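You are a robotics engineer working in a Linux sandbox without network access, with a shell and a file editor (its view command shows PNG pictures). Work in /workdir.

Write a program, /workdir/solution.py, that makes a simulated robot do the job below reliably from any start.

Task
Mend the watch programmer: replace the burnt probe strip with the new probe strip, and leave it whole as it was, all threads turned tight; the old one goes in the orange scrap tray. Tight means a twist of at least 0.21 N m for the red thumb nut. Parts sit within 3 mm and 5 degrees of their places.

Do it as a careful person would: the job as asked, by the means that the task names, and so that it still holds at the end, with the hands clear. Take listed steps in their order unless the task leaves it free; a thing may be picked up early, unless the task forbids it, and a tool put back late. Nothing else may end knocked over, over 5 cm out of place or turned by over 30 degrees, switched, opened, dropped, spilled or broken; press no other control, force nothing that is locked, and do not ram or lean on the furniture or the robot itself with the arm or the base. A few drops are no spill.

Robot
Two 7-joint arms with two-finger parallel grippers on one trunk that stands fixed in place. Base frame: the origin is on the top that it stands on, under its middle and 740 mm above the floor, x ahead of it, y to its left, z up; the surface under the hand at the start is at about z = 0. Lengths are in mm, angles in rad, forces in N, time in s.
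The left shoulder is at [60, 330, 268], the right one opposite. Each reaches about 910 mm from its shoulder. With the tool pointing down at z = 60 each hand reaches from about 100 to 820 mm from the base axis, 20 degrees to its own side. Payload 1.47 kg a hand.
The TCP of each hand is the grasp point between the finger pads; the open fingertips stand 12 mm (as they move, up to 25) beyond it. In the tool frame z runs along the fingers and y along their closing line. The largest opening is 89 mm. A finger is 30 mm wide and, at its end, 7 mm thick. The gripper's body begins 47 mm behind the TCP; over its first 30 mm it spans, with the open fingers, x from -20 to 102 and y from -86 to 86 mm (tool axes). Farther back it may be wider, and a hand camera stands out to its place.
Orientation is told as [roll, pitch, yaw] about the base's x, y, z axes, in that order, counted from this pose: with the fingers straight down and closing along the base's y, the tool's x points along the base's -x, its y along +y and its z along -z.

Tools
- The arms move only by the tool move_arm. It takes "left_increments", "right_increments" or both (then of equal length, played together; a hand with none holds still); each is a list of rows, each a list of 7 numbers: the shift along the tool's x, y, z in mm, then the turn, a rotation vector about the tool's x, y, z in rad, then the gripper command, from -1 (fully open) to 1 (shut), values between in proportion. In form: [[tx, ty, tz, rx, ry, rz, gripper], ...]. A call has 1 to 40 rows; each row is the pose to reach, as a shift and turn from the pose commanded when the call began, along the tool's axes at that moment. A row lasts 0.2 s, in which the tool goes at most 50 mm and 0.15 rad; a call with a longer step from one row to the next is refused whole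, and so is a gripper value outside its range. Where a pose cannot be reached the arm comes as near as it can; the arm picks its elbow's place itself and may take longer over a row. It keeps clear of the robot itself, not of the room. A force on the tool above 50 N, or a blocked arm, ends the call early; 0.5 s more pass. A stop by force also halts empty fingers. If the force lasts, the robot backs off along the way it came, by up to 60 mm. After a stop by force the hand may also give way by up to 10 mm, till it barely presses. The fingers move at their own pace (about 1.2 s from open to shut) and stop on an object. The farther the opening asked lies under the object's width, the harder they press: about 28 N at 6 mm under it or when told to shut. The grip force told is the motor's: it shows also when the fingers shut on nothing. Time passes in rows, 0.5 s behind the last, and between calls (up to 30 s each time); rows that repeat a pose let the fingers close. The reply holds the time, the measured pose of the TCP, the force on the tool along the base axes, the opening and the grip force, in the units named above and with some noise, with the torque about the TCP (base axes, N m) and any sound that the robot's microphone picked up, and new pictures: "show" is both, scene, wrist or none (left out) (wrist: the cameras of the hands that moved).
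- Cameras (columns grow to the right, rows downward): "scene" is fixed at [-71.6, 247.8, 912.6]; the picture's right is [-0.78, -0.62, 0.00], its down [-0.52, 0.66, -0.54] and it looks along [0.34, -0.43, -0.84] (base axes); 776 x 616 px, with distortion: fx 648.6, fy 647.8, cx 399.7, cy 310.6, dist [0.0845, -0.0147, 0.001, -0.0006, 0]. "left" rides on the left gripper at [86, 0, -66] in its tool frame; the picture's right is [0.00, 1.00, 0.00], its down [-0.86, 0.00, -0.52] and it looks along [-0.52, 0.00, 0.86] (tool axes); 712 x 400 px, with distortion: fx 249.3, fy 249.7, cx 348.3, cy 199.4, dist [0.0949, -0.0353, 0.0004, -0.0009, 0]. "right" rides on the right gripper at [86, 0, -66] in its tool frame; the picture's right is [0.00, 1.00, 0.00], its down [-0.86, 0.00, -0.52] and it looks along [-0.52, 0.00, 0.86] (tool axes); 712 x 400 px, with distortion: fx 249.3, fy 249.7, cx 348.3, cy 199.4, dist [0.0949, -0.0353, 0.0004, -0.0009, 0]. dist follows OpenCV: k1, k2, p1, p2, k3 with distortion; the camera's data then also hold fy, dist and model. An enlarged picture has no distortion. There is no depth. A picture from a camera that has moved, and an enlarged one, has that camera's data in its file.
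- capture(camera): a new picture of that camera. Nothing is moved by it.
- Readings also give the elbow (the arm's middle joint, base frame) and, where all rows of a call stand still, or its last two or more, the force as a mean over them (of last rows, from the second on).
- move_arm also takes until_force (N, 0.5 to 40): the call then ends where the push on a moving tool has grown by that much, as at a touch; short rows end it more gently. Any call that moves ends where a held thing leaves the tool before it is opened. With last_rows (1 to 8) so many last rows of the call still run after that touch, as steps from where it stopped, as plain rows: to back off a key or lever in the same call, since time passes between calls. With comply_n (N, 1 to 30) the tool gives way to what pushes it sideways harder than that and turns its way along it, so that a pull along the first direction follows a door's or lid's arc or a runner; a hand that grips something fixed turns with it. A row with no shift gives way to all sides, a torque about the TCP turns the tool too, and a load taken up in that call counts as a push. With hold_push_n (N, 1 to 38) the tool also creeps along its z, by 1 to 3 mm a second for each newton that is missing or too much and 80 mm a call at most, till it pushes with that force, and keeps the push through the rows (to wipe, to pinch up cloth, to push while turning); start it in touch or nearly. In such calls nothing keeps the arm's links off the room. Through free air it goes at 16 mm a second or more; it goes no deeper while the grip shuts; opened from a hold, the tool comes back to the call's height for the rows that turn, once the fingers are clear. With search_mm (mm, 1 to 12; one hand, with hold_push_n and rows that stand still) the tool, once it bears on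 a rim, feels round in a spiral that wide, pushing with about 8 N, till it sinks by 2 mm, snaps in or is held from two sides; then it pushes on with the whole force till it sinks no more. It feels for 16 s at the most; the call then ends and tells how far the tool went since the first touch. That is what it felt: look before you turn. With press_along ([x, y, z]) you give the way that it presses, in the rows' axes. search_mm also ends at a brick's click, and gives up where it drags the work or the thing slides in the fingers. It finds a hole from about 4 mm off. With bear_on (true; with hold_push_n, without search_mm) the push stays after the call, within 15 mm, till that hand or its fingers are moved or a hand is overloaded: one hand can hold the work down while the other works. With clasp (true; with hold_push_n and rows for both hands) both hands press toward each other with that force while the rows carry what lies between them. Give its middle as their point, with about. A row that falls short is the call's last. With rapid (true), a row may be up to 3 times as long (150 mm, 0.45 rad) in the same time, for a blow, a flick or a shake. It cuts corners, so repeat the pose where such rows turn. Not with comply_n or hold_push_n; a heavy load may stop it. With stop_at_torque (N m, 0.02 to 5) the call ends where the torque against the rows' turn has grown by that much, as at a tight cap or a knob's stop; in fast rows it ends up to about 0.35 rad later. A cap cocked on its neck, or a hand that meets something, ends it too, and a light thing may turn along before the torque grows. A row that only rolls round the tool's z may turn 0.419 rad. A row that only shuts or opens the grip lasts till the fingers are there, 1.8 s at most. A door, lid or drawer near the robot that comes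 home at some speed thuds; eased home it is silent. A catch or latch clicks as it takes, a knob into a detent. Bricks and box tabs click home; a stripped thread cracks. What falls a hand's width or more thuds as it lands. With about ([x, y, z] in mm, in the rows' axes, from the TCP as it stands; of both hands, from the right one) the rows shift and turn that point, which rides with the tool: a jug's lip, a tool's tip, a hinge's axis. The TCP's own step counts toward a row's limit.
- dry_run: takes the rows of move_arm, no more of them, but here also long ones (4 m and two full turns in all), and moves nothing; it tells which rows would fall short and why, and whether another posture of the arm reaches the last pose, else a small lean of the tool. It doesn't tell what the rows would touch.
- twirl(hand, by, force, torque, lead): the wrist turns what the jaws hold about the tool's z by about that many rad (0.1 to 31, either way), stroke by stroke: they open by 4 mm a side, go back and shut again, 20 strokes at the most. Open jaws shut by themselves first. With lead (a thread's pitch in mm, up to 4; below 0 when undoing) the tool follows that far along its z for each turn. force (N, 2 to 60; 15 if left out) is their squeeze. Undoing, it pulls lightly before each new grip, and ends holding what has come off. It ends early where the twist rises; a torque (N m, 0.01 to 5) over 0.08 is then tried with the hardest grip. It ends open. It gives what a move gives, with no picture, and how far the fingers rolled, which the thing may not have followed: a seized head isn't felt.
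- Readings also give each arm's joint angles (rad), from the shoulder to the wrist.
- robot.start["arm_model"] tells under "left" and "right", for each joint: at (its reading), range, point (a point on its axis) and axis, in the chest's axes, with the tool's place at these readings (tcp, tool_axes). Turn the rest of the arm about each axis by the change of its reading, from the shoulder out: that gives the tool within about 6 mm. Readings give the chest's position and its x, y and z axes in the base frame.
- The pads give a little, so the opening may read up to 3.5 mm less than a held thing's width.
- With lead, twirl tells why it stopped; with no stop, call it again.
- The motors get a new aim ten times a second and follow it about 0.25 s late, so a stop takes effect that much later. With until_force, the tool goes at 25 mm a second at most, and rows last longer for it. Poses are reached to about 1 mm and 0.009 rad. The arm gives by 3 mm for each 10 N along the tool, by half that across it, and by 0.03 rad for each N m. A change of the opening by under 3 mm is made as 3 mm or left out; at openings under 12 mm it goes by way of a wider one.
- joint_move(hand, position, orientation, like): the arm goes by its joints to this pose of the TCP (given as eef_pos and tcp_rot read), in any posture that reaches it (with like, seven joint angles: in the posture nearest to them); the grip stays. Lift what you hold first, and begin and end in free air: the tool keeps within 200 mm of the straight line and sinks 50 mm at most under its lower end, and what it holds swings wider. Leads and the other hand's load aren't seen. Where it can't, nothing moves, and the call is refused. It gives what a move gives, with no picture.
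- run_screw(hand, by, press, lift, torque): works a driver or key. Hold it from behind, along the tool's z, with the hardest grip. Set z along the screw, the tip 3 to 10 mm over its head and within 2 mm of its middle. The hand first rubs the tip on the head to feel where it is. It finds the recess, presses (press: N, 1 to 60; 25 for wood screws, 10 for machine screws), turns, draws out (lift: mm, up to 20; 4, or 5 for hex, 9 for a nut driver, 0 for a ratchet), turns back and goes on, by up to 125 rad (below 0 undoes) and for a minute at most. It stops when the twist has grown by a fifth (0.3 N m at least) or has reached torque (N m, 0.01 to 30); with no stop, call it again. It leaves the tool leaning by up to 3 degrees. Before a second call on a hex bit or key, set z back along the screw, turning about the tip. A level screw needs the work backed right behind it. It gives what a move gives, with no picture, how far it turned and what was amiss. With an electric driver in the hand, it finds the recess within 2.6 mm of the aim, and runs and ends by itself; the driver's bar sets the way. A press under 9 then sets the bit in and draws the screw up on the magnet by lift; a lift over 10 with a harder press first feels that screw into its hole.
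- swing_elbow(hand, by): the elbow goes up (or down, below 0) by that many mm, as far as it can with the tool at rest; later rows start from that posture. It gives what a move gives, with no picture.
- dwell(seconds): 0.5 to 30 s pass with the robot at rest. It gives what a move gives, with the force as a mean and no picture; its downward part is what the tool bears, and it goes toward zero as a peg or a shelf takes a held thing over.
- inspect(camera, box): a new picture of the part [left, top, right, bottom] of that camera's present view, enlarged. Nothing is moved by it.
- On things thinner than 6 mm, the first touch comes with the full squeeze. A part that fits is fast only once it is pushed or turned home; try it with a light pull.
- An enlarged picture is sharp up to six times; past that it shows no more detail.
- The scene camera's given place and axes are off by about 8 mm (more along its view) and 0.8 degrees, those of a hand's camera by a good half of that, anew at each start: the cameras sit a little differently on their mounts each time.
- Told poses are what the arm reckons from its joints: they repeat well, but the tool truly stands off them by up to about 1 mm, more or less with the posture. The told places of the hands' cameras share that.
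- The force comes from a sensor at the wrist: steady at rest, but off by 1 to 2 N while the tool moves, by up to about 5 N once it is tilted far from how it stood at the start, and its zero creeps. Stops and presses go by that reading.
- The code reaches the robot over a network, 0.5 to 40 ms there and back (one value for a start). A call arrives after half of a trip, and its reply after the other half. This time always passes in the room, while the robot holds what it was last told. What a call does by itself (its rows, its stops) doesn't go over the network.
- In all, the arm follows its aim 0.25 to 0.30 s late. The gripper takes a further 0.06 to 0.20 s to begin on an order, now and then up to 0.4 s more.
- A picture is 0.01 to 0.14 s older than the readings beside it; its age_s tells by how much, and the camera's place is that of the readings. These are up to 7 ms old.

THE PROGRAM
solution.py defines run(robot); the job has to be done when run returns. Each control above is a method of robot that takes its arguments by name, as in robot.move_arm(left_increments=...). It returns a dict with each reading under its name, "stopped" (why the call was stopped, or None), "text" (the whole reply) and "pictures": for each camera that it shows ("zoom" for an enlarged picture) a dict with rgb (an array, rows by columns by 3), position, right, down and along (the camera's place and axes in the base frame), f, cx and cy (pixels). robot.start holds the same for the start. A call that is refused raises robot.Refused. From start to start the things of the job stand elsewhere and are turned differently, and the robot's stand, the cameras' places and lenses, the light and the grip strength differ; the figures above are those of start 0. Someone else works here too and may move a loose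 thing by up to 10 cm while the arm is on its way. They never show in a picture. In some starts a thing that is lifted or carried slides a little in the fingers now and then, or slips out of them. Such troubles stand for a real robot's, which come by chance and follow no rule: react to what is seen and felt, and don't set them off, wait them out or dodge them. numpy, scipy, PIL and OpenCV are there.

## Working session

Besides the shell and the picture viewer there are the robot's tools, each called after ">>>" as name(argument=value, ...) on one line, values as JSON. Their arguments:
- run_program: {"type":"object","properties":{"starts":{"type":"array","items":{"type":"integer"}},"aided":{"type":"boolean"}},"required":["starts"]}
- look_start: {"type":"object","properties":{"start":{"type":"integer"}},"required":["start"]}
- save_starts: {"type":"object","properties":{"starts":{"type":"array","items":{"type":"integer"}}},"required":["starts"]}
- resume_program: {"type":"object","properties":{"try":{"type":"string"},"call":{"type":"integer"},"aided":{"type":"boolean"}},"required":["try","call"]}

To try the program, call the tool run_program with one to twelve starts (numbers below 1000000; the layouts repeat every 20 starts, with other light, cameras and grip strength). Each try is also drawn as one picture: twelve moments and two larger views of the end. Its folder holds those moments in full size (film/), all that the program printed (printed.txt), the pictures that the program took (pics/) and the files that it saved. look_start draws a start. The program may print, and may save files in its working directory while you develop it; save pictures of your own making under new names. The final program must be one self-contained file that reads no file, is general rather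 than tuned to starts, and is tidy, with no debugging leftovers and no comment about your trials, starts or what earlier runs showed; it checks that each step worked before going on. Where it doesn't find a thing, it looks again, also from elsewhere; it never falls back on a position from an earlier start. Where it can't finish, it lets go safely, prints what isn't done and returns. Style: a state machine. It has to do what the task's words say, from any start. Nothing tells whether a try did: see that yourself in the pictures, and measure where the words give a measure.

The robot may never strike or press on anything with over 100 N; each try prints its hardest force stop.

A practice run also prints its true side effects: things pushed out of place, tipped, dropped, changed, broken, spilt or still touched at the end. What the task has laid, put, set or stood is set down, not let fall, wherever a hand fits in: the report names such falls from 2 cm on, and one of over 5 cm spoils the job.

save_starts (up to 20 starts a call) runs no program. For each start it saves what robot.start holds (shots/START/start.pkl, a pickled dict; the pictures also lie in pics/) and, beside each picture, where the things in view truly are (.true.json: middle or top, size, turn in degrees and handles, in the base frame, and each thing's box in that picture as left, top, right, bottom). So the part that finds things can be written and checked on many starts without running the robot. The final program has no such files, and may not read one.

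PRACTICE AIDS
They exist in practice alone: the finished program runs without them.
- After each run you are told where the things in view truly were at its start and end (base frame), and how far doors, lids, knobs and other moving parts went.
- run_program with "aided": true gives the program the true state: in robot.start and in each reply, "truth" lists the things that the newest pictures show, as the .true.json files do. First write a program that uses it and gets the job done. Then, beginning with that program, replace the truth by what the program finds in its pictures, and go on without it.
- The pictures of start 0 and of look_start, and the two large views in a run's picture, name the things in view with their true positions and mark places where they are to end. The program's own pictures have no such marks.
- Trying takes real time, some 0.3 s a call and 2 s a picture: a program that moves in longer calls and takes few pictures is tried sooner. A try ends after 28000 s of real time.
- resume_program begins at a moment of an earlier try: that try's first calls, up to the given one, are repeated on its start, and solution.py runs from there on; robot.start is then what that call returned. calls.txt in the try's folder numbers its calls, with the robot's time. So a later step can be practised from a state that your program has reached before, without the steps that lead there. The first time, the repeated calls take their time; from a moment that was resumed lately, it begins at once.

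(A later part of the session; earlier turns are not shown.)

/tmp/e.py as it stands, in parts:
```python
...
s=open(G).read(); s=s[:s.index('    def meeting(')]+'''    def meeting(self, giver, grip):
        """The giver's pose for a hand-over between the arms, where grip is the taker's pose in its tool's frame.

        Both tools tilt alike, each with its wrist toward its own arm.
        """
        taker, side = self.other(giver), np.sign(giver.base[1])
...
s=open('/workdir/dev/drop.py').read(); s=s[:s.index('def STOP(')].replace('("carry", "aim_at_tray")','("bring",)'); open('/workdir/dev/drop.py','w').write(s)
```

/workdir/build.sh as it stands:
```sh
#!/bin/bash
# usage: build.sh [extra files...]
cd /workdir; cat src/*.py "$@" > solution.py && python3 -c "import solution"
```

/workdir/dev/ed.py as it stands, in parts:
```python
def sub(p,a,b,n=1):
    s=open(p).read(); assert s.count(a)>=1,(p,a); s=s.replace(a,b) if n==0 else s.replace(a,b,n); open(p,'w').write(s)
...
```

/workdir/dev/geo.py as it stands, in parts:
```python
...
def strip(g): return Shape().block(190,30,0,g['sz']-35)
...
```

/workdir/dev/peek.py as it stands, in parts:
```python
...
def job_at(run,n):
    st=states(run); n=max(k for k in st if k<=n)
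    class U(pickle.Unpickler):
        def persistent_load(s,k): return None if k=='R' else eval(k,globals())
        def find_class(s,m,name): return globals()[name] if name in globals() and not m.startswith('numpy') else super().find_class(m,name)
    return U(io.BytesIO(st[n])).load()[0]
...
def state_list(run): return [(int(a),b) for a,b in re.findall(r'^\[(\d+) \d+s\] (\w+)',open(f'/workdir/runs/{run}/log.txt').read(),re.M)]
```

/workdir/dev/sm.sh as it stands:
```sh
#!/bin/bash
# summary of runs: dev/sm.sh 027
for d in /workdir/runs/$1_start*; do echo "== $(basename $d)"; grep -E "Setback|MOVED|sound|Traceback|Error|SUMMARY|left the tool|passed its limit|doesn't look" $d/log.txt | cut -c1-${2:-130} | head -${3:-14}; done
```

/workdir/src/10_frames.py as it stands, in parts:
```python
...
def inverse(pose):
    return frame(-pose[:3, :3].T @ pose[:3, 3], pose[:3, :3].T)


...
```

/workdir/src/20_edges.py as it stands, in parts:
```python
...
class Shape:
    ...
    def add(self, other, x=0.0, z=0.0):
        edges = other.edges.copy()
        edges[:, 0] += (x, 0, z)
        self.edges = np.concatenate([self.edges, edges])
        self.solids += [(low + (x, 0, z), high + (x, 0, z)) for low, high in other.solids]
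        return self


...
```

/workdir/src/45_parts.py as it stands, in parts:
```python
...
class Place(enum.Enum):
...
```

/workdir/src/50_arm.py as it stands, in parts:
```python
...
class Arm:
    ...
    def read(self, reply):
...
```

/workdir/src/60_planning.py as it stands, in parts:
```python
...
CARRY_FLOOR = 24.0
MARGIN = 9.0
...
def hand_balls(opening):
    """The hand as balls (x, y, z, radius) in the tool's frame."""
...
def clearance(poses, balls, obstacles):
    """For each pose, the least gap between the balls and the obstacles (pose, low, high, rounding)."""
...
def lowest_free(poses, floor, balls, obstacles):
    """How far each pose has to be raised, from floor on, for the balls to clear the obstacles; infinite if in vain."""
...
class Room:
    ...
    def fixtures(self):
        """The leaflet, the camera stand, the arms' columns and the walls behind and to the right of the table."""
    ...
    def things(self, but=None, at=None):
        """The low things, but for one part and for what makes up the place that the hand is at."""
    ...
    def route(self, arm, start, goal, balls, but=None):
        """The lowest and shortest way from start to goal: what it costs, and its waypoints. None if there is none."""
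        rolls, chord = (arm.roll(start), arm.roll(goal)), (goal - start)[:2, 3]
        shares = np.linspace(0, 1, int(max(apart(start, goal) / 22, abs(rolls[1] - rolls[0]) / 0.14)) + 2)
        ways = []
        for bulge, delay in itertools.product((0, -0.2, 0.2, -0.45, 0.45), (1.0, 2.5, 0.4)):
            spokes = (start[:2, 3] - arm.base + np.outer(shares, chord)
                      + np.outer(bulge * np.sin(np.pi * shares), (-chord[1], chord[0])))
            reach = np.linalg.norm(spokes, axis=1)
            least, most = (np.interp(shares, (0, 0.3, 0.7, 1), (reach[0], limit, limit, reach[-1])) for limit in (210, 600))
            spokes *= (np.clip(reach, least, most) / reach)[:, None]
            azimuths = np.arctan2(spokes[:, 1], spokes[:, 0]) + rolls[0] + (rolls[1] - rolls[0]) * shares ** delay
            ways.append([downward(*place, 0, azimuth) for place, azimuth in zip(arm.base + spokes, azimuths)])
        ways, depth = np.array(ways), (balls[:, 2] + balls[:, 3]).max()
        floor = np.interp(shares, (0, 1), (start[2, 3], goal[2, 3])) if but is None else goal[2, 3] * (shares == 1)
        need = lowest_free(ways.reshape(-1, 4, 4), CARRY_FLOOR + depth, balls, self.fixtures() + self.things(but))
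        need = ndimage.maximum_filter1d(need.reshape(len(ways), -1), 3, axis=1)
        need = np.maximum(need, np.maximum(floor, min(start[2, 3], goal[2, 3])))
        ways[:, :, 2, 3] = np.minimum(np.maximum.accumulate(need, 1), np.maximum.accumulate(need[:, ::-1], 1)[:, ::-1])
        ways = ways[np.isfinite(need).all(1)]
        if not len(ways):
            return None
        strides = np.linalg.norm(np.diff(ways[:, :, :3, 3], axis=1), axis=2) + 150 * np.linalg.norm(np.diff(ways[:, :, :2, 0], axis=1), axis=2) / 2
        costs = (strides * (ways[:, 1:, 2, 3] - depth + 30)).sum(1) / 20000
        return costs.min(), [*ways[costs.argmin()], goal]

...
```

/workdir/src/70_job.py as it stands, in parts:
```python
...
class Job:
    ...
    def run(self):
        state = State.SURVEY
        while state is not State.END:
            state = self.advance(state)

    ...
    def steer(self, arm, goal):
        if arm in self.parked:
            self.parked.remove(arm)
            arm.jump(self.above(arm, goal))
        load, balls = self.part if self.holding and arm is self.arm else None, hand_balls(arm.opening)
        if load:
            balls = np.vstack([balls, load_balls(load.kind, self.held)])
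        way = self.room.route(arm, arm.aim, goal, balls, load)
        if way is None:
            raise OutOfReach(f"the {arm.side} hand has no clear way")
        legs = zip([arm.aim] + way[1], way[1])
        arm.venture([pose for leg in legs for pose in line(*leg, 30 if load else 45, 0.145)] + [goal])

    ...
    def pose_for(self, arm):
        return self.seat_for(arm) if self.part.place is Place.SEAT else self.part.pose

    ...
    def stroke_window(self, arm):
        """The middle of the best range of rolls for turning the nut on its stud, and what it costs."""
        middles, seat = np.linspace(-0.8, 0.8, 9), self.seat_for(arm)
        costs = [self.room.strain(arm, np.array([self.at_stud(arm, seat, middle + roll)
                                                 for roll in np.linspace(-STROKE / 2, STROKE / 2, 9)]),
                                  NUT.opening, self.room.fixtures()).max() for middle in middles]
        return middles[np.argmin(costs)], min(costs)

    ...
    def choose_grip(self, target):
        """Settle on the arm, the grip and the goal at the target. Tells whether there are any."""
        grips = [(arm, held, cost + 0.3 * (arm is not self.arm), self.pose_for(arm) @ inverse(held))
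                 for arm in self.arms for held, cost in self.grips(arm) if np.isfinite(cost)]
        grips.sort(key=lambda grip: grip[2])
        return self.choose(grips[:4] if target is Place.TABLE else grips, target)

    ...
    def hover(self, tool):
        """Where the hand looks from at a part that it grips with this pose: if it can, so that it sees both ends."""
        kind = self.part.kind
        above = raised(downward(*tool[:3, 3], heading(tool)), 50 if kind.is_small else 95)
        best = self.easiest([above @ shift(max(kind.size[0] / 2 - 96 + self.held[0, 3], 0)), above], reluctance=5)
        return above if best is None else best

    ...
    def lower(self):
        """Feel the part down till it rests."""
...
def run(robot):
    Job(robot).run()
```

```bash
cd /workdir && grep -n "\.opening" src/*.py | grep -v "arm\.opening\|self\.opening\|part\.opening\|taker\.opening"; python3 -c "import pyflakes" ; python3 -c "import pylint"; python3 -c "import mypy"; cat dev/ed.py
sed -i 's/NUT\.opening, self.room.fixtures/self.part.opening, self.room.fixtures/' src/70_job.py
cat > dev/lint.py <<'EOF'
"""Crude static check: attribute names that nothing defines; names that nothing uses; long lines."""
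import ast, sys, builtins, glob, numpy as np, cv2, scipy.ndimage, itertools, enum, contextlib
from scipy.spatial.transform import Rotation
src=''.join(open(f).read() for f in sorted(glob.glob('/workdir/src/*.py')))
tree=ast.parse(src); ns={}; exec(src,ns)
defined=set(); used_attr={}; loads=set(); stores=set()
for n in ast.walk(tree):
    if isinstance(n,(ast.FunctionDef,ast.ClassDef)): defined.add(n.name); stores.add(n.name)
    if isinstance(n,ast.arg): stores.add(n.arg)
    if isinstance(n,ast.ExceptHandler) and n.name: stores.add(n.name)
    if isinstance(n,ast.Attribute):
        if isinstance(n.ctx,ast.Store): defined.add(n.attr)
        else: used_attr.setdefault(n.attr,n.lineno)
        if isinstance(n.value,ast.Name) and n.value.id in ns and n.value.id[0].isupper() and not hasattr(ns[n.value.id],n.attr): print('no attr',n.value.id,n.attr,n.lineno)
    if isinstance(n,ast.Name):
        (stores if isinstance(n.ctx,ast.Store) else loads).add(n.id)
    if isinstance(n,ast.ClassDef):
        for b in n.body:
            for t in ast.walk(b) if isinstance(b,(ast.Assign,ast.AnnAssign)) else ():
                if isinstance(t,ast.Name) and isinstance(t.ctx,ast.Store): defined.add(t.id)
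ext=set().union(*(dir(o) for o in (np,np.ndarray,np.linalg,cv2,scipy.ndimage,itertools,enum,contextlib,Rotation,str,list,set,dict)))
for a,l in used_attr.items():
    if a not in defined and a not in ext: print('undefined attr',a,l)
for a in loads-stores-set(ns)-set(dir(builtins)): print('undefined name',a)
states={s.name.lower() for s in ns['State']}
for a in sorted((stores|defined)-loads-set(used_attr)-states):
    if not a.startswith('_'): print('unused',a)
kind_attrs=set(dir(ns['NUT'])); part_attrs=set(dir(ns['Part']('a',ns['NUT'],None)))
for n in ast.walk(tree):
    if isinstance(n,ast.Attribute):
        o=n.value.id if isinstance(n.value,ast.Name) else n.value.attr if isinstance(n.value,ast.Attribute) else None
        if o=='kind' and n.attr not in kind_attrs: print('kind.',n.attr,n.lineno)
        if o in('part','plate','module','bar','new') and n.attr not in part_attrs: print('part.',n.attr,n.lineno)
if len(sys.argv)>1:
    for k,l in enumerate(src.split('\n'),1):
        if len(l)>120: print('long',k,len(l),l.strip()[:50])
EOF
python3 dev/lint.py; ./build.sh dev/debug.py
```

```text
src/70_job.py:303:                                  NUT.opening, self.room.fixtures()).max() for middle in middles]
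def sub(p,a,b,n=1):
    s=open(p).read(); assert s.count(a)>=1,(p,a); s=s.replace(a,b) if n==0 else s.replace(a,b,n); open(p,'w').write(s)
def between(p,start,end,new):
    s=open(p).read(); i=s.index(start); j=s.index(end,i+1); open(p,'w').write(s[:i]+new+s[j:])
J='/workdir/src/70_job.py'; A='/workdir/src/50_arm.py'; W='/workdir/src/55_wrench.py'; G='/workdir/src/60_planning.py'; P='/workdir/src/45_parts.py'; S='/workdir/src/30_shapes.py'; C='/workdir/src/40_colours.py'; E='/workdir/src/20_edges.py'; F='/workdir/src/10_frames.py'; H='/workdir/src/00_header.py'; D='/workdir/dev/debug.py'
undefined attr start 977
undefined attr joint_move 1085
undefined attr value 787
undefined attr move_arm 1015
undefined attr Refused 1527
undefined attr dry_run 1094
undefined attr capture 1106Traceback (most recent call last):
  File "<string>", line 1, in <module>
    import pyflakes
ModuleNotFoundError: No module named 'pyflakes'
Traceback (most recent call last):
  File "<string>", line 1, in <module>
    import pylint
ModuleNotFoundError: No module named 'pylint'
Traceback (most recent call last):
  File "<string>", line 1, in <module>
    import mypy
ModuleNotFoundError: No module named 'mypy'
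```

>>> run_program(starts=[20,21], aided=true)

```text
start 20: the program ran to its end; ended at 903 s after 508 calls; force stops 0; side effects: none; picture: runs/037_start20/film.png
truly, at the start (base frame, mm): new probe strip middle [305.0, 151.0, 10.0], turned -171.0 degrees; nest plate middle [230.0, -105.0, 53.0], turned -90.0 degrees; clamp bar middle [230.0, -105.0, 75.0], turned -90.0 degrees; blue watch module middle [230.0, -30.0, 60.0], turned -90.0 degrees; blue watch module middle [230.0, -80.0, 60.0], turned -90.0 degrees; blue watch module middle [230.0, -130.0, 60.0], turned -90.0 degrees; blue watch module middle [230.0, -180.0, 60.0], turned -90.0 degrees; red thumb nut middle [230.0, 10.0, 93.0], turned -90.0 degrees; red thumb nut middle [230.0, -220.0, 93.0], turned -90.0 degrees; orange scrap tray top [280.0, -425.0, 4.0], turned -90.0 degrees; leaflet middle [497.0, -151.0, 133.0], turned -93.0 degrees; orange scrap tray middle [280.0, -425.0, 17.0], turned -90.0 degrees
truly, at the end (base frame, mm): nest plate middle [231.0, -104.0, 53.0], turned -90.0 degrees; clamp bar middle [231.0, -106.0, 75.0], turned -90.0 degrees; blue watch module middle [231.0, -29.0, 60.0], turned -90.0 degrees; blue watch module middle [231.0, -79.0, 60.0], turned -90.0 degrees; blue watch module middle [232.0, -129.0, 60.0], turned -90.0 degrees; blue watch module middle [232.0, -179.0, 60.0], turned -90.0 degrees; red thumb nut middle [230.0, 10.0, 93.0], turned -138.0 degrees; red thumb nut middle [230.0, -220.0, 93.0], turned -173.0 degrees; burnt probe strip middle [275.0, -419.0, 14.0], turned -90.0 degrees; orange scrap tray top [280.0, -425.0, 4.0], turned -90.0 degrees
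SUMMARY calls 508 clock 902 left []

start 21: the program ran to its end; ended at 887 s after 346 calls; force stops 0; side effects: none; picture: runs/037_start21/film.png
truly, at the start (base frame, mm): new probe strip middle [269.0, 228.0, 10.0], turned -36.0 degrees; nest plate middle [280.0, -55.0, 53.0], turned -90.0 degrees; clamp bar middle [280.0, -55.0, 75.0], turned -90.0 degrees; blue watch module middle [280.0, 20.0, 60.0], turned -90.0 degrees; blue watch module middle [280.0, -30.0, 60.0], turned -90.0 degrees; blue watch module middle [280.0, -80.0, 60.0], turned -90.0 degrees; blue watch module middle [280.0, -130.0, 60.0], turned -90.0 degrees; red thumb nut middle [280.0, 60.0, 93.0], turned -90.0 degrees; red thumb nut middle [280.0, -170.0, 93.0], turned -90.0 degrees; orange scrap tray top [330.0, -375.0, 4.0], turned -90.0 degrees; leaflet middle [545.0, 24.0, 133.0], turned -88.0 degrees; orange scrap tray middle [330.0, -375.0, 17.0], turned -90.0 degrees
truly, at the end (base frame, mm): new probe strip middle [281.0, -55.0, 45.0], turned -90.0 degrees; nest plate middle [128.0, -102.0, 6.0], turned -90.0 degrees; clamp bar middle [401.0, -70.0, 9.0], turned -90.0 degrees; blue watch module middle [128.0, -27.0, 14.0], turned -90.0 degrees; blue watch module middle [128.0, -77.0, 14.0], turned -90.0 degrees; blue watch module middle [128.0, -127.0, 14.0], turned -90.0 degrees; blue watch module middle [128.0, -177.0, 14.0], turned -90.0 degrees; red thumb nut middle [160.0, 104.0, 10.0], turned 169.0 degrees; red thumb nut middle [209.0, -537.0, 10.0], turned 102.0 degrees; burnt probe strip middle [330.0, -370.0, 14.0], turned -90.0 degrees; orange scrap tray top [330.0, -375.0, 4.0], turned -90.0 degrees
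SUMMARY calls 346 clock 887 left ['nest plate in its seat']
```

```bash
cd /workdir && dev/sm.sh 037 160 30; tail -60 runs/037_start21/log.txt | cut -c1-170
```

```text
== 037_start20
SUMMARY calls 508 clock 902 left []
== 037_start21
Setback in SIGHT: the right hand has no clear way
Setback in SIGHT: the right hand has no clear way
Setback in SIGHT: the right hand has no clear way
Setback in SIGHT: the right hand has no clear way
Setback in SIGHT: the right hand has no clear way
Setback in SIGHT: the right hand has no clear way
Setback in SIGHT: the right hand has no clear way
Setback in SIGHT: the right hand has no clear way
Setback in SIGHT: the right hand has no clear way
SUMMARY calls 346 clock 887 left ['nest plate in its seat']
   fit 0.41 [ 1.6 -1.1  0.8] [24  0 -4] at [150.1 -85.5 -12.2]
   fit 0.30 [-0.4  0.2 -0.1] [-1  0 -5] at [142.9 -95.1 -11.3]
   fit 0.40 [3.1 1.6 0.8] [25  3 16] at [149.8 -71.2 -12.7]
   fit 0.31 [ 2.2 -3.1 -2.7] [ 9  1 -5] at [ 150.9 -114.   -17. ]
   way 206 1.0 [ 126.65 -103.28    1.19] 90 0.0 0
   way 173 1.0 [ 126.57 -103.14    1.55] 90 0.0 0
   way 41 0.24 [ 126.76 -103.14  -10.06] 90 0.01 3.1
[327 761s] SIGHT nest plate right tool [0. 0.] roll 0.3 -> SEAT [279. -56.] -90 roll 0.7
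Setback in SIGHT: the right hand has no clear way
[327 761s] RECOVER  
[329 792s] FIND  
   fit 0.33 [2.6 3.1 2. ] [ -6 -10  -6] at [282.4 -58.7  49. ]
   fit 0.74 [ 0.3 -0.6 -0. ] [-42   9   1] at [ 126.3 -103.2    1.7]
   fit 0.59 [ 0.6  0.7 -1.2] [17 -9 -1] at [ 126.4 -103.3    9.4]
   fit 0.74 [-0.8  0.8 -0.6] [ 10 -18 -10] at [ 126.4 -102.     2.2]
   fit 0.63 [-0.7 -0.7  0.9] [16 15 10] at [ 126.5 -101.6    9.8]
   fit 0.49 [3.5 0.1 3. ] [18  2  5] at [ 125.9 -109.3    9.7]
   fit 0.41 [-2.6 -1.3  2.6] [29 -6 -2] at [ 124.5 -139.4    4.7]
   fit 0.40 [-3.5  0.4  0.7] [18 -3  1] at [ 149.7 -120.7  -14.2]
   fit 0.36 [-1.8 -4.6 -3. ] [32  2 22] at [151.7 -96.5 -15.9]
   fit 0.44 [-0.2 -1.6  0.1] [-6 -2  0] at [148.4 -77.9 -15.1]
   fit 0.33 [1.4 0.8 1.2] [13 -3 24] at [157.4 -76.3 -18.5]
   fit 0.36 [ 2.1 -0.2 -0.3] [-6 -3 27] at [ 157.5 -130.1  -15.6]
   fit 0.32 [ 1.9  3.  -3.4] [ 3  2 -8] at [ 150.4 -109.8  -11.1]
   way 143 1.0 [ 126.38 -102.03    2.15] 90 0.01 0
   way 142 1.0 [ 126.29 -103.21    1.71] 90 0.01 0
   way 52 0.24 [ 126.18 -101.56   -9.15] 90 0.02 3.1
[336 810s] SIGHT nest plate right tool [0. 0.] roll 0.3 -> SEAT [279. -56.] -90 roll 0.7
Setback in SIGHT: the right hand has no clear way
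[336 810s] RECOVER  
[338 842s] FIND  
   fit 0.31 [-0.3 -0.3  0.3] [-16  -7  -4] at [279.  -55.8  47.3]
   fit 0.83 [-0.3 -0.4  0.8] [6 7 1] at [ 126.2 -102.3    2. ]
   fit 0.69 [ 0.7  0.4 -0.4] [ 14 -13  -2] at [ 126.3 -101.7    9.6]
   fit 0.63 [-0.8 -0.4  0.3] [-12 -18 -11] at [ 128.2 -101.2    5.6]
   fit 0.55 [-0.3  0.2 -0.1] [-36   8   8] at [130.6 -93.4  18.6]
   fit 0.52 [-0.  -0.  -0.8] [-32 -15  -7] at [ 131.9 -102.7   13. ]
   fit 0.48 [-0.2 -0.4  0.4] [7 5 4] at [130.6 -91.5  18.3]
   fit 0.40 [-3.2 -1.6 -0.6] [-18  -4  20] at [ 156.1 -129.1   -1.4]
   fit 0.44 [1.5 1.3 0.3] [  4   4 -19] at [ 147.5 -112.6    0.1]
   fit 0.51 [0.3 0.1 0.1] [-2 -4  5] at [ 150.5 -112.6   -9.5]
   fit 0.37 [1.3 0.7 0.4] [-10  -2   4] at [144.2 -99.5  -8.7]
   fit 0.44 [-2.3 -0.  -0.3] [-18   6  15] at [ 151.3 -142.7  -16.3]
   fit 0.36 [-0.4 -1.8  0.4] [-16  -1 -39] at [142.2 -94.4 -13.5]
   way 157 1.0 [ 126.24 -102.28    2.  ] 90 0.01 0
   way 86 1.0 [ 128.25 -101.17    5.61] 92 0.05 0
   way 82 0.24 [ 126.02 -101.7    -9.4 ] 90 0.01 3.1
[342 853s] SIGHT nest plate right tool [0. 0.] roll 0.3 -> SEAT [279. -56.] -90 roll 0.7
Setback in SIGHT: the right hand has no clear way
[342 853s] RECOVER  
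[344 884s] WITHDRAW  
Not done: nest plate in its seat.
Not done: clamp bar in its seat.
Not done: left thumb nut in its seat.
Not done: right thumb nut in its seat.
Not done: right thumb nut turned up to 0.12 N m.
Not done: left thumb nut turned up to 0.12 N m.
Not done: right thumb nut turned up to 0.35 N m.
Not done: left thumb nut turned up to 0.35 N m.
SUMMARY calls 346 clock 887 left ['nest plate in its seat']
```

```bash
cd /workdir && cat > /tmp/e.py <<'EOF'
exec(open('/workdir/dev/ed.py').read())
sub(G,"""        need = lowest_free(ways.reshape(-1, 4, 4), CARRY_FLOOR + depth, balls, self.fixtures() + self.things(but))
""","""        fixtures = [(*box[:3], box[3] + min(clearance(np.array([start, goal]), balls, [box]).min() - MARGIN - 2, 0))
                    for box in self.fixtures()]    # the way may be as close to them as its ends are
        need = lowest_free(ways.reshape(-1, 4, 4), CARRY_FLOOR + depth, balls, fixtures + self.things(but))
""")
sub(J,"""        if way is None:
            raise""","""        if way is None:
            arm.beyond.append(goal)
            raise""")
EOF
python3 /tmp/e.py; grep -n "SIGHT nest" runs/037_start21/log.txt | head -3; cat > /tmp/t.py <<'EOF'
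exec(open('/workdir/dev/peek.py').read())
import time,cProfile,pstats
sl=state_list('037_start21'); n=[c for c,s in sl if s=='SIGHT']; print(n)
job=job_at('037_start21',n[6]); arm=job.arm
print(job.part.name, arm.side)
h=job.hover(job.pose_for(arm)@inverse(job.held)); print(h)
for b in job.room.fixtures(): print(clearance(np.array([h,arm.aim]),hand_balls(arm.opening),[b]))
print(job.room.route(arm,arm.aim,h,hand_balls(arm.opening)) is not None)
cProfile.run('job.choose_grip(Place.SEAT)','/tmp/p'); pstats.Stats('/tmp/p').sort_stats('cumtime').print_stats(8)
EOF
OMP_NUM_THREADS=1 python3 /tmp/t.py; grep -E "^\[" runs/037_start21/log.txt | head -90 | awk '{printf "%s %s %s; ", $1,$2,$3}'
```

```text
73:[162 358s] SIGHT nest plate right tool [0. 0.] roll 0.7 -> TABLE [ 128. -104.] -90 roll 0.3
178:[259 508s] SIGHT nest plate right tool [0. 0.] roll 0.3 -> SEAT [279. -56.] -90 roll 0.7
199:[283 543s] SIGHT nest plate right tool [0. 0.] roll 0.3 -> SEAT [279. -56.] -90 roll 0.7
[41, 89, 139, 162, 184, 206, 229, 259, 283, 294, 305, 316, 327, 336, 342]
new probe strip left
[[  0.79  -0.61  -0.   268.  ]
 [ -0.61  -0.79  -0.   228.  ]
 [  0.     0.    -1.   121.  ]
 [  0.     0.     0.     1.  ]]
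[156.59 450.95]
[213.86 267.67]
[206.42 493.84]
[111.02 315.27]
[ 74.02 278.27]
[464.36 666.28]
[427.36 629.28]
[313.36 327.21]
[810.  912.1]
True
Fri Jan  1 21:03:47 2027    /tmp/p

         281801 function calls in 0.516 seconds

   Ordered by: cumulative time
   List reduced from 151 to 8 due to restriction <8>

   ncalls  tottime  percall  cumtime  percall filename:lineno(function)
        1    0.000    0.000    0.516    0.516 {built-in method builtins.exec}
        1    0.000    0.000    0.516    0.516 <string>:1(<module>)
        1    0.000    0.000    0.516    0.516 <string>:365(choose_grip)
        1    0.001    0.001    0.506    0.506 <string>:349(choose)
       13    0.012    0.001    0.480    0.037 <string>:148(route)
      352    0.191    0.001    0.379    0.001 <string>:33(clearance)
       13    0.006    0.000    0.364    0.028 <string>:45(lowest_free)


[0 0s] SURVEY; [13 17s] CALIBRATE; [41 83s] ALLOT; [41 83s] SIGHT; [46 100s] GRASP; [53 107s] UNSCREW; [77 185s] LIFT; [79 186s] CARRY; [82 196s] LOWER; [86 202s] RELEASE; [88 205s] VERIFY; [89 205s] SIGHT; [94 215s] GRASP; [103 224s] UNSCREW; [127 304s] LIFT; [129 305s] CARRY; [132 316s] LOWER; [136 322s] RELEASE; [138 324s] VERIFY; [139 324s] SIGHT; [142 336s] GRASP; [151 344s] LIFT; [153 346s] CARRY; [155 349s] LOWER; [159 355s] RELEASE; [161 358s] VERIFY; [162 358s] SIGHT; [164 362s] GRASP; [173 369s] LIFT; [175 372s] CARRY; [177 375s] LOWER; [181 381s] RELEASE; [183 384s] VERIFY; [184 384s] SIGHT; [184 384s] RECOVER; [186 388s] FIND; [186 388s] SEARCH; [206 415s] SIGHT; [208 449s] GRASP; [217 457s] LIFT; [219 458s] CARRY; [222 463s] LOWER; [226 470s] RELEASE; [228 473s] VERIFY; [229 473s] SIGHT; [234 482s] GRASP; [243 490s] LIFT; [245 491s] CARRY; [247 496s] ENTER; [252 503s] LOWER; [254 504s] RELEASE;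 [256 506s] VERIFY; [259 508s] SIGHT; [262 514s] RECOVER; [264 516s] FIND; [264 516s] SEARCH; [283 543s] SIGHT; [283 543s] RECOVER; [285 575s] FIND; [294 597s] SIGHT; [294 597s] RECOVER; [296 629s] FIND; [305 651s] SIGHT; [305 651s] RECOVER; [307 683s] FIND; [316 705s] SIGHT; [316 705s] RECOVER; [318 736s] FIND; [327 761s] SIGHT; [327 761s] RECOVER; [329 792s] FIND; [336 810s] SIGHT; [336 810s] RECOVER; [338 842s] FIND; [342 853s] SIGHT; [342 853s] RECOVER; [344 884s] WITHDRAW; 
```

```bash
cd /workdir && sed -i 's/n\[6\]/n[8]/' /tmp/t.py && OMP_NUM_THREADS=1 python3 /tmp/t.py | head -22; ./build.sh dev/debug.py
```

```text
[41, 89, 139, 162, 184, 206, 229, 259, 283, 294, 305, 316, 327, 336, 342]
nest plate right
[[ -0.     1.     0.   126.84]
 [  1.     0.     0.   -71.52]
 [  0.     0.    -1.   117.5 ]
 [  0.     0.     0.     1.  ]]
[277.18 342.27]
[ 7.61 26.92]
[ 5.78 35.9 ]
[252.55 311.62]
[226.37 274.87]
[142.88 116.49]
[105.88  79.49]
[455.16 454.  ]
[510.48 478.  ]
True
Fri Jan  1 21:03:56 2027    /tmp/p

         77249 function calls in 0.128 seconds

   Ordered by: cumulative time
   List reduced from 151 to 8 due to restriction <8>
```

>>> run_program(starts=[21,22,23,24,25,26,27,28,29,30,31,32], aided=true)

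```text
start 21: the program did not end by itself; ended at 519 s after 293 calls; force stops 0; side effects: none; picture: runs/038_start21/film.png
truly, at the start (base frame, mm): new probe strip middle [269.0, 228.0, 10.0], turned -36.0 degrees; nest plate middle [280.0, -55.0, 53.0], turned -90.0 degrees; clamp bar middle [280.0, -55.0, 75.0], turned -90.0 degrees; blue watch module middle [280.0, 20.0, 60.0], turned -90.0 degrees; blue watch module middle [280.0, -30.0, 60.0], turned -90.0 degrees; blue watch module middle [280.0, -80.0, 60.0], turned -90.0 degrees; blue watch module middle [280.0, -130.0, 60.0], turned -90.0 degrees; red thumb nut middle [280.0, 60.0, 93.0], turned -90.0 degrees; red thumb nut middle [280.0, -170.0, 93.0], turned -90.0 degrees; orange scrap tray top [330.0, -375.0, 4.0], turned -90.0 degrees; leaflet middle [545.0, 24.0, 133.0], turned -88.0 degrees; orange scrap tray middle [330.0, -375.0, 17.0], turned -90.0 degrees
truly, at the end (base frame, mm): new probe strip middle [280.0, -55.0, 45.0], turned -90.0 degrees; nest plate middle [280.0, -55.0, 53.0], turned -90.0 degrees; clamp bar middle [423.0, 15.0, 9.0], turned -91.0 degrees; blue watch module middle [280.0, 21.0, 61.0], turned -90.0 degrees; blue watch module middle [280.0, -29.0, 61.0], turned -90.0 degrees; blue watch module middle [280.0, -79.0, 61.0], turned -90.0 degrees; blue watch module middle [280.0, -130.0, 61.0], turned -90.0 degrees; red thumb nut middle [160.0, 104.0, 10.0], turned 169.0 degrees; red thumb nut middle [207.0, -537.0, 10.0], turned 101.0 degrees; burnt probe strip middle [330.0, -370.0, 14.0], turned -90.0 degrees; orange scrap tray top [330.0, -375.0, 4.0], turned -90.0 degrees; leaflet middle [545.0, 24.0, 133.0], turned -88.0 degrees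; orange scrap tray middle [330.0, -375.0, 17.0], turned -90.0 degrees

start 22: the program ran to its end; ended at 911 s after 550 calls; force stops 0; side effects: none; picture: runs/038_start22/film.png
truly, at the start (base frame, mm): new probe strip middle [201.0, 242.0, 10.0], turned 169.0 degrees; nest plate middle [380.0, 95.0, 53.0], turned -90.0 degrees; clamp bar middle [380.0, 95.0, 75.0], turned -90.0 degrees; blue watch module middle [380.0, 170.0, 60.0], turned -90.0 degrees; blue watch module middle [380.0, 120.0, 60.0], turned -90.0 degrees; blue watch module middle [380.0, 70.0, 60.0], turned -90.0 degrees; blue watch module middle [380.0, 20.0, 60.0], turned -90.0 degrees; red thumb nut middle [380.0, 210.0, 93.0], turned -90.0 degrees; red thumb nut middle [380.0, -20.0, 93.0], turned -90.0 degrees; orange scrap tray top [430.0, -225.0, 4.0], turned -90.0 degrees; leaflet middle [609.0, 223.0, 133.0], turned -90.0 degrees; orange scrap tray middle [430.0, -225.0, 17.0], turned -90.0 degrees
truly, at the end (base frame, mm): nest plate middle [380.0, 95.0, 53.0], turned -90.0 degrees; clamp bar middle [381.0, 95.0, 75.0], turned -90.0 degrees; blue watch module middle [380.0, 170.0, 60.0], turned -90.0 degrees; blue watch module middle [380.0, 120.0, 60.0], turned -90.0 degrees; blue watch module middle [380.0, 70.0, 60.0], turned -90.0 degrees; blue watch module middle [381.0, 20.0, 60.0], turned -90.0 degrees; red thumb nut middle [380.0, 210.0, 93.0], turned -149.0 degrees; red thumb nut middle [380.0, -20.0, 93.0], turned -130.0 degrees; burnt probe strip middle [430.0, -223.0, 14.0], turned -90.0 degrees; orange scrap tray top [430.0, -225.0, 4.0], turned -90.0 degrees
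SUMMARY calls 550 clock 911 left []

start 23: the program ran to its end; ended at 896 s after 517 calls; force stops 0; side effects: none; picture: runs/038_start23/film.png
truly, at the start (base frame, mm): new probe strip middle [171.0, 140.0, 10.0], turned 3.0 degrees; nest plate middle [230.0, -205.0, 53.0], turned -90.0 degrees; clamp bar middle [230.0, -205.0, 75.0], turned -90.0 degrees; blue watch module middle [230.0, -130.0, 60.0], turned -90.0 degrees; blue watch module middle [230.0, -180.0, 60.0], turned -90.0 degrees; blue watch module middle [230.0, -230.0, 60.0], turned -90.0 degrees; blue watch module middle [230.0, -280.0, 60.0], turned -90.0 degrees; red thumb nut middle [230.0, -90.0, 93.0], turned -90.0 degrees; red thumb nut middle [230.0, -320.0, 93.0], turned -90.0 degrees; orange scrap tray top [280.0, -525.0, 4.0], turned -90.0 degrees; leaflet middle [475.0, -125.0, 133.0], turned -94.0 degrees; orange scrap tray middle [280.0, -525.0, 17.0], turned -90.0 degrees
truly, at the end (base frame, mm): new probe strip middle [230.0, -204.0, 45.0], turned 90.0 degrees; nest plate middle [230.0, -204.0, 53.0], turned -90.0 degrees; clamp bar middle [231.0, -205.0, 75.0], turned -90.0 degrees; blue watch module middle [231.0, -129.0, 60.0], turned -90.0 degrees; blue watch module middle [230.0, -179.0, 60.0], turned -90.0 degrees; blue watch module middle [230.0, -229.0, 60.0], turned -90.0 degrees; blue watch module middle [230.0, -280.0, 60.0], turned -90.0 degrees; red thumb nut middle [230.0, -90.0, 94.0], turned 162.0 degrees; red thumb nut middle [230.0, -320.0, 93.0], turned -129.0 degrees; burnt probe strip middle [281.0, -524.0, 14.0], turned -90.0 degrees; orange scrap tray top [280.0, -525.0, 4.0], turned -90.0 degrees
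SUMMARY calls 517 clock 896 left []

start 24: the program ran to its end; ended at 892 s after 496 calls; force stops 0; side effects: none; picture: runs/038_start24/film.png
truly, at the start (base frame, mm): new probe strip middle [254.0, 382.0, 10.0], turned -178.0 degrees; nest plate middle [230.0, -55.0, 53.0], turned -90.0 degrees; clamp bar middle [230.0, -55.0, 75.0], turned -90.0 degrees; blue watch module middle [230.0, 20.0, 60.0], turned -90.0 degrees; blue watch module middle [230.0, -30.0, 60.0], turned -90.0 degrees; blue watch module middle [230.0, -80.0, 60.0], turned -90.0 degrees; blue watch module middle [230.0, -130.0, 60.0], turned -90.0 degrees; red thumb nut middle [230.0, 60.0, 93.0], turned -90.0 degrees; red thumb nut middle [230.0, -170.0, 93.0], turned -90.0 degrees; orange scrap tray top [280.0, -375.0, 4.0], turned -90.0 degrees; leaflet middle [446.0, 8.0, 133.0], turned -96.0 degrees; orange scrap tray middle [280.0, -375.0, 17.0], turned -90.0 degrees
truly, at the end (base frame, mm): nest plate middle [230.0, -54.0, 53.0], turned -90.0 degrees; clamp bar middle [231.0, -55.0, 75.0], turned -90.0 degrees; blue watch module middle [231.0, 21.0, 60.0], turned -90.0 degrees; blue watch module middle [230.0, -29.0, 60.0], turned -90.0 degrees; blue watch module middle [231.0, -79.0, 60.0], turned -90.0 degrees; blue watch module middle [231.0, -129.0, 60.0], turned -90.0 degrees; red thumb nut middle [230.0, 60.0, 93.0], turned -139.0 degrees; red thumb nut middle [230.0, -170.0, 93.0], turned -163.0 degrees; burnt probe strip middle [279.0, -377.0, 14.0], turned -90.0 degrees; orange scrap tray top [280.0, -375.0, 4.0], turned -90.0 degrees
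SUMMARY calls 496 clock 892 left []

start 25: the program ran to its end; ended at 929 s after 551 calls; force stops 0; side effects: none; picture: runs/038_start25/film.png
truly, at the start (base frame, mm): new probe strip middle [269.0, 280.0, 10.0], turned 133.0 degrees; nest plate middle [280.0, -5.0, 53.0], turned -90.0 degrees; clamp bar middle [280.0, -5.0, 75.0], turned -90.0 degrees; blue watch module middle [280.0, 70.0, 60.0], turned -90.0 degrees; blue watch module middle [280.0, 20.0, 60.0], turned -90.0 degrees; blue watch module middle [280.0, -30.0, 60.0], turned -90.0 degrees; blue watch module middle [280.0, -80.0, 60.0], turned -90.0 degrees; red thumb nut middle [280.0, 110.0, 93.0], turned -90.0 degrees; red thumb nut middle [280.0, -120.0, 93.0], turned -90.0 degrees; orange scrap tray top [330.0, -325.0, 4.0], turned -90.0 degrees; orange scrap tray middle [330.0, -325.0, 17.0], turned -90.0 degrees; leaflet middle [528.0, -48.0, 133.0], turned -92.0 degrees
truly, at the end (base frame, mm): nest plate middle [280.0, -5.0, 53.0], turned -90.0 degrees; clamp bar middle [281.0, -5.0, 75.0], turned -90.0 degrees; blue watch module middle [280.0, 71.0, 60.0], turned -90.0 degrees; blue watch module middle [280.0, 21.0, 60.0], turned -90.0 degrees; blue watch module middle [281.0, -30.0, 60.0], turned -90.0 degrees; blue watch module middle [280.0, -80.0, 60.0], turned -90.0 degrees; red thumb nut middle [280.0, 110.0, 93.0], turned -144.0 degrees; red thumb nut middle [280.0, -120.0, 93.0], turned 179.0 degrees; burnt probe strip middle [332.0, -323.0, 14.0], turned -90.0 degrees; orange scrap tray top [330.0, -325.0, 4.0], turned -90.0 degrees
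SUMMARY calls 551 clock 929 left []

start 26: the program ran to its end; ended at 932 s after 541 calls; force stops 0; side effects: none; picture: runs/038_start26/film.png
truly, at the start (base frame, mm): new probe strip middle [276.0, 245.0, 10.0], turned -86.0 degrees; nest plate middle [230.0, -55.0, 53.0], turned -90.0 degrees; clamp bar middle [230.0, -55.0, 75.0], turned -90.0 degrees; blue watch module middle [230.0, 20.0, 60.0], turned -90.0 degrees; blue watch module middle [230.0, -30.0, 60.0], turned -90.0 degrees; blue watch module middle [230.0, -80.0, 60.0], turned -90.0 degrees; blue watch module middle [230.0, -130.0, 60.0], turned -90.0 degrees; red thumb nut middle [230.0, 60.0, 93.0], turned -90.0 degrees; red thumb nut middle [230.0, -170.0, 93.0], turned -90.0 degrees; orange scrap tray top [280.0, -375.0, 4.0], turned -90.0 degrees; leaflet middle [509.0, 66.0, 133.0], turned -92.0 degrees; orange scrap tray middle [280.0, -375.0, 17.0], turned -90.0 degrees
truly, at the end (base frame, mm): nest plate middle [230.0, -55.0, 53.0], turned -90.0 degrees; clamp bar middle [231.0, -54.0, 75.0], turned -90.0 degrees; blue watch module middle [230.0, 20.0, 60.0], turned -90.0 degrees; blue watch module middle [230.0, -30.0, 60.0], turned -90.0 degrees; blue watch module middle [230.0, -80.0, 60.0], turned -90.0 degrees; blue watch module middle [231.0, -130.0, 60.0], turned -90.0 degrees; red thumb nut middle [230.0, 60.0, 93.0], turned -157.0 degrees; red thumb nut middle [230.0, -170.0, 93.0], turned 0.0 degrees; burnt probe strip middle [279.0, -376.0, 14.0], turned -90.0 degrees; orange scrap tray top [280.0, -375.0, 4.0], turned -90.0 degrees
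SUMMARY calls 541 clock 932 left []

start 27: the program ran to its end; ended at 978 s after 541 calls; force stops 0; side effects: none; picture: runs/038_start27/film.png
truly, at the start (base frame, mm): new probe strip middle [285.0, 62.0, 10.0], turned 160.0 degrees; nest plate middle [280.0, -155.0, 53.0], turned -90.0 degrees; clamp bar middle [280.0, -155.0, 75.0], turned -90.0 degrees; blue watch module middle [280.0, -80.0, 60.0], turned -90.0 degrees; blue watch module middle [280.0, -130.0, 60.0], turned -90.0 degrees; blue watch module middle [280.0, -180.0, 60.0], turned -90.0 degrees; blue watch module middle [280.0, -230.0, 60.0], turned -90.0 degrees; red thumb nut middle [280.0, -40.0, 93.0], turned -90.0 degrees; red thumb nut middle [280.0, -270.0, 93.0], turned -90.0 degrees; orange scrap tray top [330.0, -475.0, 4.0], turned -90.0 degrees; orange scrap tray middle [330.0, -475.0, 17.0], turned -90.0 degrees; leaflet middle [528.0, -226.0, 133.0], turned -96.0 degrees
truly, at the end (base frame, mm): nest plate middle [280.0, -155.0, 53.0], turned -90.0 degrees; clamp bar middle [281.0, -154.0, 75.0], turned -90.0 degrees; blue watch module middle [280.0, -80.0, 60.0], turned -90.0 degrees; blue watch module middle [280.0, -130.0, 60.0], turned -90.0 degrees; blue watch module middle [280.0, -180.0, 60.0], turned -90.0 degrees; blue watch module middle [280.0, -230.0, 60.0], turned -90.0 degrees; red thumb nut middle [280.0, -40.0, 93.0], turned -136.0 degrees; red thumb nut middle [280.0, -270.0, 93.0], turned 159.0 degrees; burnt probe strip middle [329.0, -472.0, 14.0], turned -90.0 degrees; orange scrap tray top [330.0, -475.0, 4.0], turned -90.0 degrees
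SUMMARY calls 541 clock 978 left []

start 28: the program did not end by itself; ended at 839 s after 485 calls; force stops 0; side effects: none; picture: runs/038_start28/film.png
truly, at the start (base frame, mm): new probe strip middle [286.0, 312.0, 10.0], turned -95.0 degrees; nest plate middle [280.0, -5.0, 53.0], turned -90.0 degrees; clamp bar middle [280.0, -5.0, 75.0], turned -90.0 degrees; blue watch module middle [280.0, 70.0, 60.0], turned -90.0 degrees; blue watch module middle [280.0, 20.0, 60.0], turned -90.0 degrees; blue watch module middle [280.0, -30.0, 60.0], turned -90.0 degrees; blue watch module middle [280.0, -80.0, 60.0], turned -90.0 degrees; red thumb nut middle [280.0, 110.0, 93.0], turned -90.0 degrees; red thumb nut middle [280.0, -120.0, 93.0], turned -90.0 degrees; orange scrap tray top [330.0, -325.0, 4.0], turned -90.0 degrees; leaflet middle [508.0, 64.0, 133.0], turned -101.0 degrees; orange scrap tray middle [330.0, -325.0, 17.0], turned -90.0 degrees
truly, at the end (base frame, mm): nest plate middle [281.0, -5.0, 53.0], turned -90.0 degrees; clamp bar middle [280.0, -6.0, 75.0], turned -90.0 degrees; blue watch module middle [281.0, 70.0, 61.0], turned -90.0 degrees; blue watch module middle [281.0, 20.0, 61.0], turned -90.0 degrees; blue watch module middle [281.0, -30.0, 61.0], turned -90.0 degrees; blue watch module middle [281.0, -81.0, 61.0], turned -90.0 degrees; red thumb nut middle [280.0, 110.0, 94.0], turned -60.0 degrees; red thumb nut middle [280.0, -120.0, 93.0], turned -45.0 degrees; burnt probe strip middle [332.0, -319.0, 14.0], turned -90.0 degrees; orange scrap tray top [330.0, -325.0, 4.0], turned -90.0 degrees; orange scrap tray middle [330.0, -325.0, 17.0], turned -90.0 degrees; leaflet middle [508.0,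 64.0, 133.0], turned -101.0 degrees

start 29: the program ran to its end; ended at 909 s after 525 calls; force stops 0; side effects: none; picture: runs/038_start29/film.png
truly, at the start (base frame, mm): new probe strip middle [321.0, 225.0, 10.0], turned 55.0 degrees; nest plate middle [280.0, -105.0, 53.0], turned -90.0 degrees; clamp bar middle [280.0, -105.0, 75.0], turned -90.0 degrees; blue watch module middle [280.0, -30.0, 60.0], turned -90.0 degrees; blue watch module middle [280.0, -80.0, 60.0], turned -90.0 degrees; blue watch module middle [280.0, -130.0, 60.0], turned -90.0 degrees; blue watch module middle [280.0, -180.0, 60.0], turned -90.0 degrees; red thumb nut middle [280.0, 10.0, 93.0], turned -90.0 degrees; red thumb nut middle [280.0, -220.0, 93.0], turned -90.0 degrees; orange scrap tray top [330.0, -425.0, 4.0], turned -90.0 degrees; leaflet middle [560.0, -92.0, 133.0], turned -89.0 degrees; orange scrap tray middle [330.0, -425.0, 17.0], turned -90.0 degrees
truly, at the end (base frame, mm): nest plate middle [281.0, -106.0, 53.0], turned -90.0 degrees; clamp bar middle [281.0, -105.0, 75.0], turned -90.0 degrees; blue watch module middle [281.0, -30.0, 60.0], turned -90.0 degrees; blue watch module middle [281.0, -80.0, 60.0], turned -90.0 degrees; blue watch module middle [281.0, -130.0, 60.0], turned -90.0 degrees; blue watch module middle [281.0, -181.0, 60.0], turned -90.0 degrees; red thumb nut middle [280.0, 10.0, 93.0], turned -130.0 degrees; red thumb nut middle [280.0, -220.0, 93.0], turned -159.0 degrees; burnt probe strip middle [326.0, -420.0, 14.0], turned -90.0 degrees; orange scrap tray top [330.0, -425.0, 4.0], turned -90.0 degrees
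SUMMARY calls 525 clock 909 left []

start 30: the program ran to its end; ended at 913 s after 498 calls; force stops 0; side effects: none; picture: runs/038_start30/film.png
truly, at the start (base frame, mm): new probe strip middle [229.0, 327.0, 10.0], turned 146.0 degrees; nest plate middle [230.0, -55.0, 53.0], turned -90.0 degrees; clamp bar middle [230.0, -55.0, 75.0], turned -90.0 degrees; blue watch module middle [230.0, 20.0, 60.0], turned -90.0 degrees; blue watch module middle [230.0, -30.0, 60.0], turned -90.0 degrees; blue watch module middle [230.0, -80.0, 60.0], turned -90.0 degrees; blue watch module middle [230.0, -130.0, 60.0], turned -90.0 degrees; red thumb nut middle [230.0, 60.0, 93.0], turned -90.0 degrees; red thumb nut middle [230.0, -170.0, 93.0], turned -90.0 degrees; orange scrap tray top [280.0, -375.0, 4.0], turned -90.0 degrees; leaflet middle [497.0, -102.0, 133.0], turned -94.0 degrees; orange scrap tray middle [280.0, -375.0, 17.0], turned -90.0 degrees
truly, at the end (base frame, mm): nest plate middle [231.0, -55.0, 53.0], turned -90.0 degrees; clamp bar middle [230.0, -55.0, 75.0], turned -90.0 degrees; blue watch module middle [230.0, 20.0, 60.0], turned -90.0 degrees; blue watch module middle [230.0, -30.0, 60.0], turned -90.0 degrees; blue watch module middle [230.0, -80.0, 60.0], turned -90.0 degrees; blue watch module middle [230.0, -130.0, 60.0], turned -90.0 degrees; red thumb nut middle [230.0, 60.0, 93.0], turned -167.0 degrees; red thumb nut middle [230.0, -170.0, 93.0], turned -85.0 degrees; burnt probe strip middle [281.0, -375.0, 14.0], turned -90.0 degrees; orange scrap tray top [280.0, -375.0, 4.0], turned -90.0 degrees
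SUMMARY calls 498 clock 914 left []

start 31: the program ran to its end; ended at 336 s after 150 calls; force stops 0; side effects: none; picture: runs/038_start31/film.png
truly, at the start (base frame, mm): new probe strip middle [191.0, 206.0, 10.0], turned 161.0 degrees; nest plate middle [308.0, -53.0, 53.0], turned -45.0 degrees; clamp bar middle [308.0, -53.0, 75.0], turned -45.0 degrees; blue watch module middle [255.0, 0.0, 60.0], turned -45.0 degrees; blue watch module middle [290.0, -35.0, 60.0], turned -45.0 degrees; blue watch module middle [325.0, -71.0, 60.0], turned -45.0 degrees; blue watch module middle [361.0, -106.0, 60.0], turned -45.0 degrees; red thumb nut middle [226.0, 28.0, 93.0], turned -45.0 degrees; red thumb nut middle [389.0, -134.0, 93.0], turned -45.0 degrees; orange scrap tray top [569.0, -244.0, 4.0], turned -45.0 degrees; leaflet middle [465.0, 181.0, 133.0], turned -45.0 degrees; orange scrap tray middle [569.0, -244.0, 17.0], turned -45.0 degrees
truly, at the end (base frame, mm): new probe strip middle [191.0, 206.0, 10.0], turned 161.0 degrees; nest plate middle [308.0, -53.0, 53.0], turned -45.0 degrees; clamp bar middle [308.0, -53.0, 75.0], turned -45.0 degrees; blue watch module middle [255.0, 0.0, 60.0], turned -45.0 degrees; blue watch module middle [290.0, -35.0, 60.0], turned -45.0 degrees; blue watch module middle [325.0, -71.0, 60.0], turned -45.0 degrees; blue watch module middle [361.0, -106.0, 60.0], turned -45.0 degrees; red thumb nut middle [203.0, 476.0, 10.0], turned -45.0 degrees; red thumb nut middle [389.0, -134.0, 93.0], turned -45.0 degrees; orange scrap tray top [569.0, -244.0, 4.0], turned -45.0 degrees
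SUMMARY calls 150 clock 336 left ['left thumb nut on the table']

start 32: the program ran to its end; ended at 915 s after 516 calls; force stops 0; side effects: none; picture: runs/038_start32/film.png
truly, at the start (base frame, mm): new probe strip middle [345.0, 96.0, 10.0], turned 152.0 degrees; nest plate middle [330.0, -155.0, 53.0], turned -90.0 degrees; clamp bar middle [330.0, -155.0, 75.0], turned -90.0 degrees; blue watch module middle [330.0, -80.0, 60.0], turned -90.0 degrees; blue watch module middle [330.0, -130.0, 60.0], turned -90.0 degrees; blue watch module middle [330.0, -180.0, 60.0], turned -90.0 degrees; blue watch module middle [330.0, -230.0, 60.0], turned -90.0 degrees; red thumb nut middle [330.0, -40.0, 93.0], turned -90.0 degrees; red thumb nut middle [330.0, -270.0, 93.0], turned -90.0 degrees; orange scrap tray top [380.0, -475.0, 4.0], turned -90.0 degrees; orange scrap tray middle [380.0, -475.0, 17.0], turned -90.0 degrees; leaflet middle [587.0, -157.0, 133.0], turned -90.0 degrees
truly, at the end (base frame, mm): nest plate middle [330.0, -156.0, 53.0], turned -90.0 degrees; clamp bar middle [331.0, -154.0, 75.0], turned -90.0 degrees; blue watch module middle [330.0, -80.0, 60.0], turned -90.0 degrees; blue watch module middle [330.0, -131.0, 60.0], turned -90.0 degrees; blue watch module middle [331.0, -180.0, 60.0], turned -90.0 degrees; blue watch module middle [331.0, -230.0, 60.0], turned -90.0 degrees; red thumb nut middle [330.0, -40.0, 93.0], turned -151.0 degrees; red thumb nut middle [330.0, -270.0, 93.0], turned 156.0 degrees; burnt probe strip middle [380.0, -475.0, 14.0], turned -90.0 degrees; orange scrap tray top [380.0, -475.0, 4.0], turned -90.0 degrees
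SUMMARY calls 516 clock 915 left []
```

```bash
cd /workdir; dev/sm.sh 038 140 12; for s in 21 28; do echo; ls runs/038_start$s; tail -5 runs/038_start$s/printed.txt; tail -3 runs/038_start$s/calls.txt;  tail -5 runs/038_start$s/log.txt; done
```

```text
== 038_start21
Setback in GRASP: the clamp bar is no longer under the hand
== 038_start22
SUMMARY calls 550 clock 911 left []
== 038_start23
SUMMARY calls 517 clock 896 left []
== 038_start24
SUMMARY calls 496 clock 892 left []
== 038_start25
SUMMARY calls 551 clock 929 left []
== 038_start26
SUMMARY calls 541 clock 932 left []
== 038_start27
   !! 171 stopped in row 9 (right hand): the held thing left the tool; the commanded pose is now the measured one
Setback in LIFT: it slipped out of the right hand
SUMMARY calls 541 clock 978 left []
== 038_start28
Setback in ENTER: the clamp bar doesn't go in
== 038_start29
SUMMARY calls 525 clock 909 left []
== 038_start30
SUMMARY calls 498 clock 914 left []
== 038_start31
   !! 81 stopped in row 1 (left hand): the held thing left the tool; the commanded pose is now the measured one
Setback in CARRY: it slipped out of the left hand
Setback in CARRY: stopped in row 34 (left hand): the arm was blocked; the commanded pose is now the measured one
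Setback in CARRY: stopped in row 16 (left hand): the arm was blocked (hand on something outside); the commanded pose is now the measured one
Setback in CARRY: stopped in row 17 (left hand): the arm was blocked (hand on something outside); the commanded pose is now the measured one
Setback in CARRY: stopped in row 16 (left hand): the arm was blocked; the commanded pose is now the measured one
Setback in CARRY: stopped in row 16 (left hand): the arm was blocked; the commanded pose is now the measured one
Setback in CARRY: stopped in row 16 (left hand): the arm was blocked; the commanded pose is now the measured one
Setback in CARRY: stopped in row 16 (left hand): the arm was blocked; the commanded pose is now the measured one
Setback in CARRY: stopped in row 16 (left hand): the arm was blocked; the commanded pose is now the measured one
Setback in CARRY: stopped in row 16 (left hand): the arm was blocked; the commanded pose is now the measured one
SUMMARY calls 150 clock 336 left ['left thumb nut on the table']
== 038_start32
SUMMARY calls 516 clock 915 left []

calls.txt
film
film.png
log.txt
pics
printed.txt
solution.py
291 515.2 s capture
292 519.4 s move_arm
293 519.4 s capture
[277 493s] GRASP  
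   fit 0.16 [-4.5 -2.2 -0. ] [  0   0 -22] at [397.8 -67.   -0. ]
Setback in GRASP: the clamp bar is no longer under the hand
[283 498s] RECOVER  
[285 500s] FIND  

calls.txt
film
film.png
log.txt
pics
printed.txt
solution.py
483 836.8 s dry_run
484 838.1 s move_arm
485 839.2 s move_arm
Done: right thumb nut in its seat.
[479 826s] SIGHT right thumb nut right tool [-0.  0.] roll 1.8 -> SEAT [ 280. -119.] -90 roll 1.8
   fit 0.87 [-0.   0.4  0. ] [   0    0 -120] at [ 280.6 -119.4   84. ]
   off [[-0.0, 0.4, 0.0], [-0.0, 0.4, 0.0]]
[482 836s] GRASP  
```

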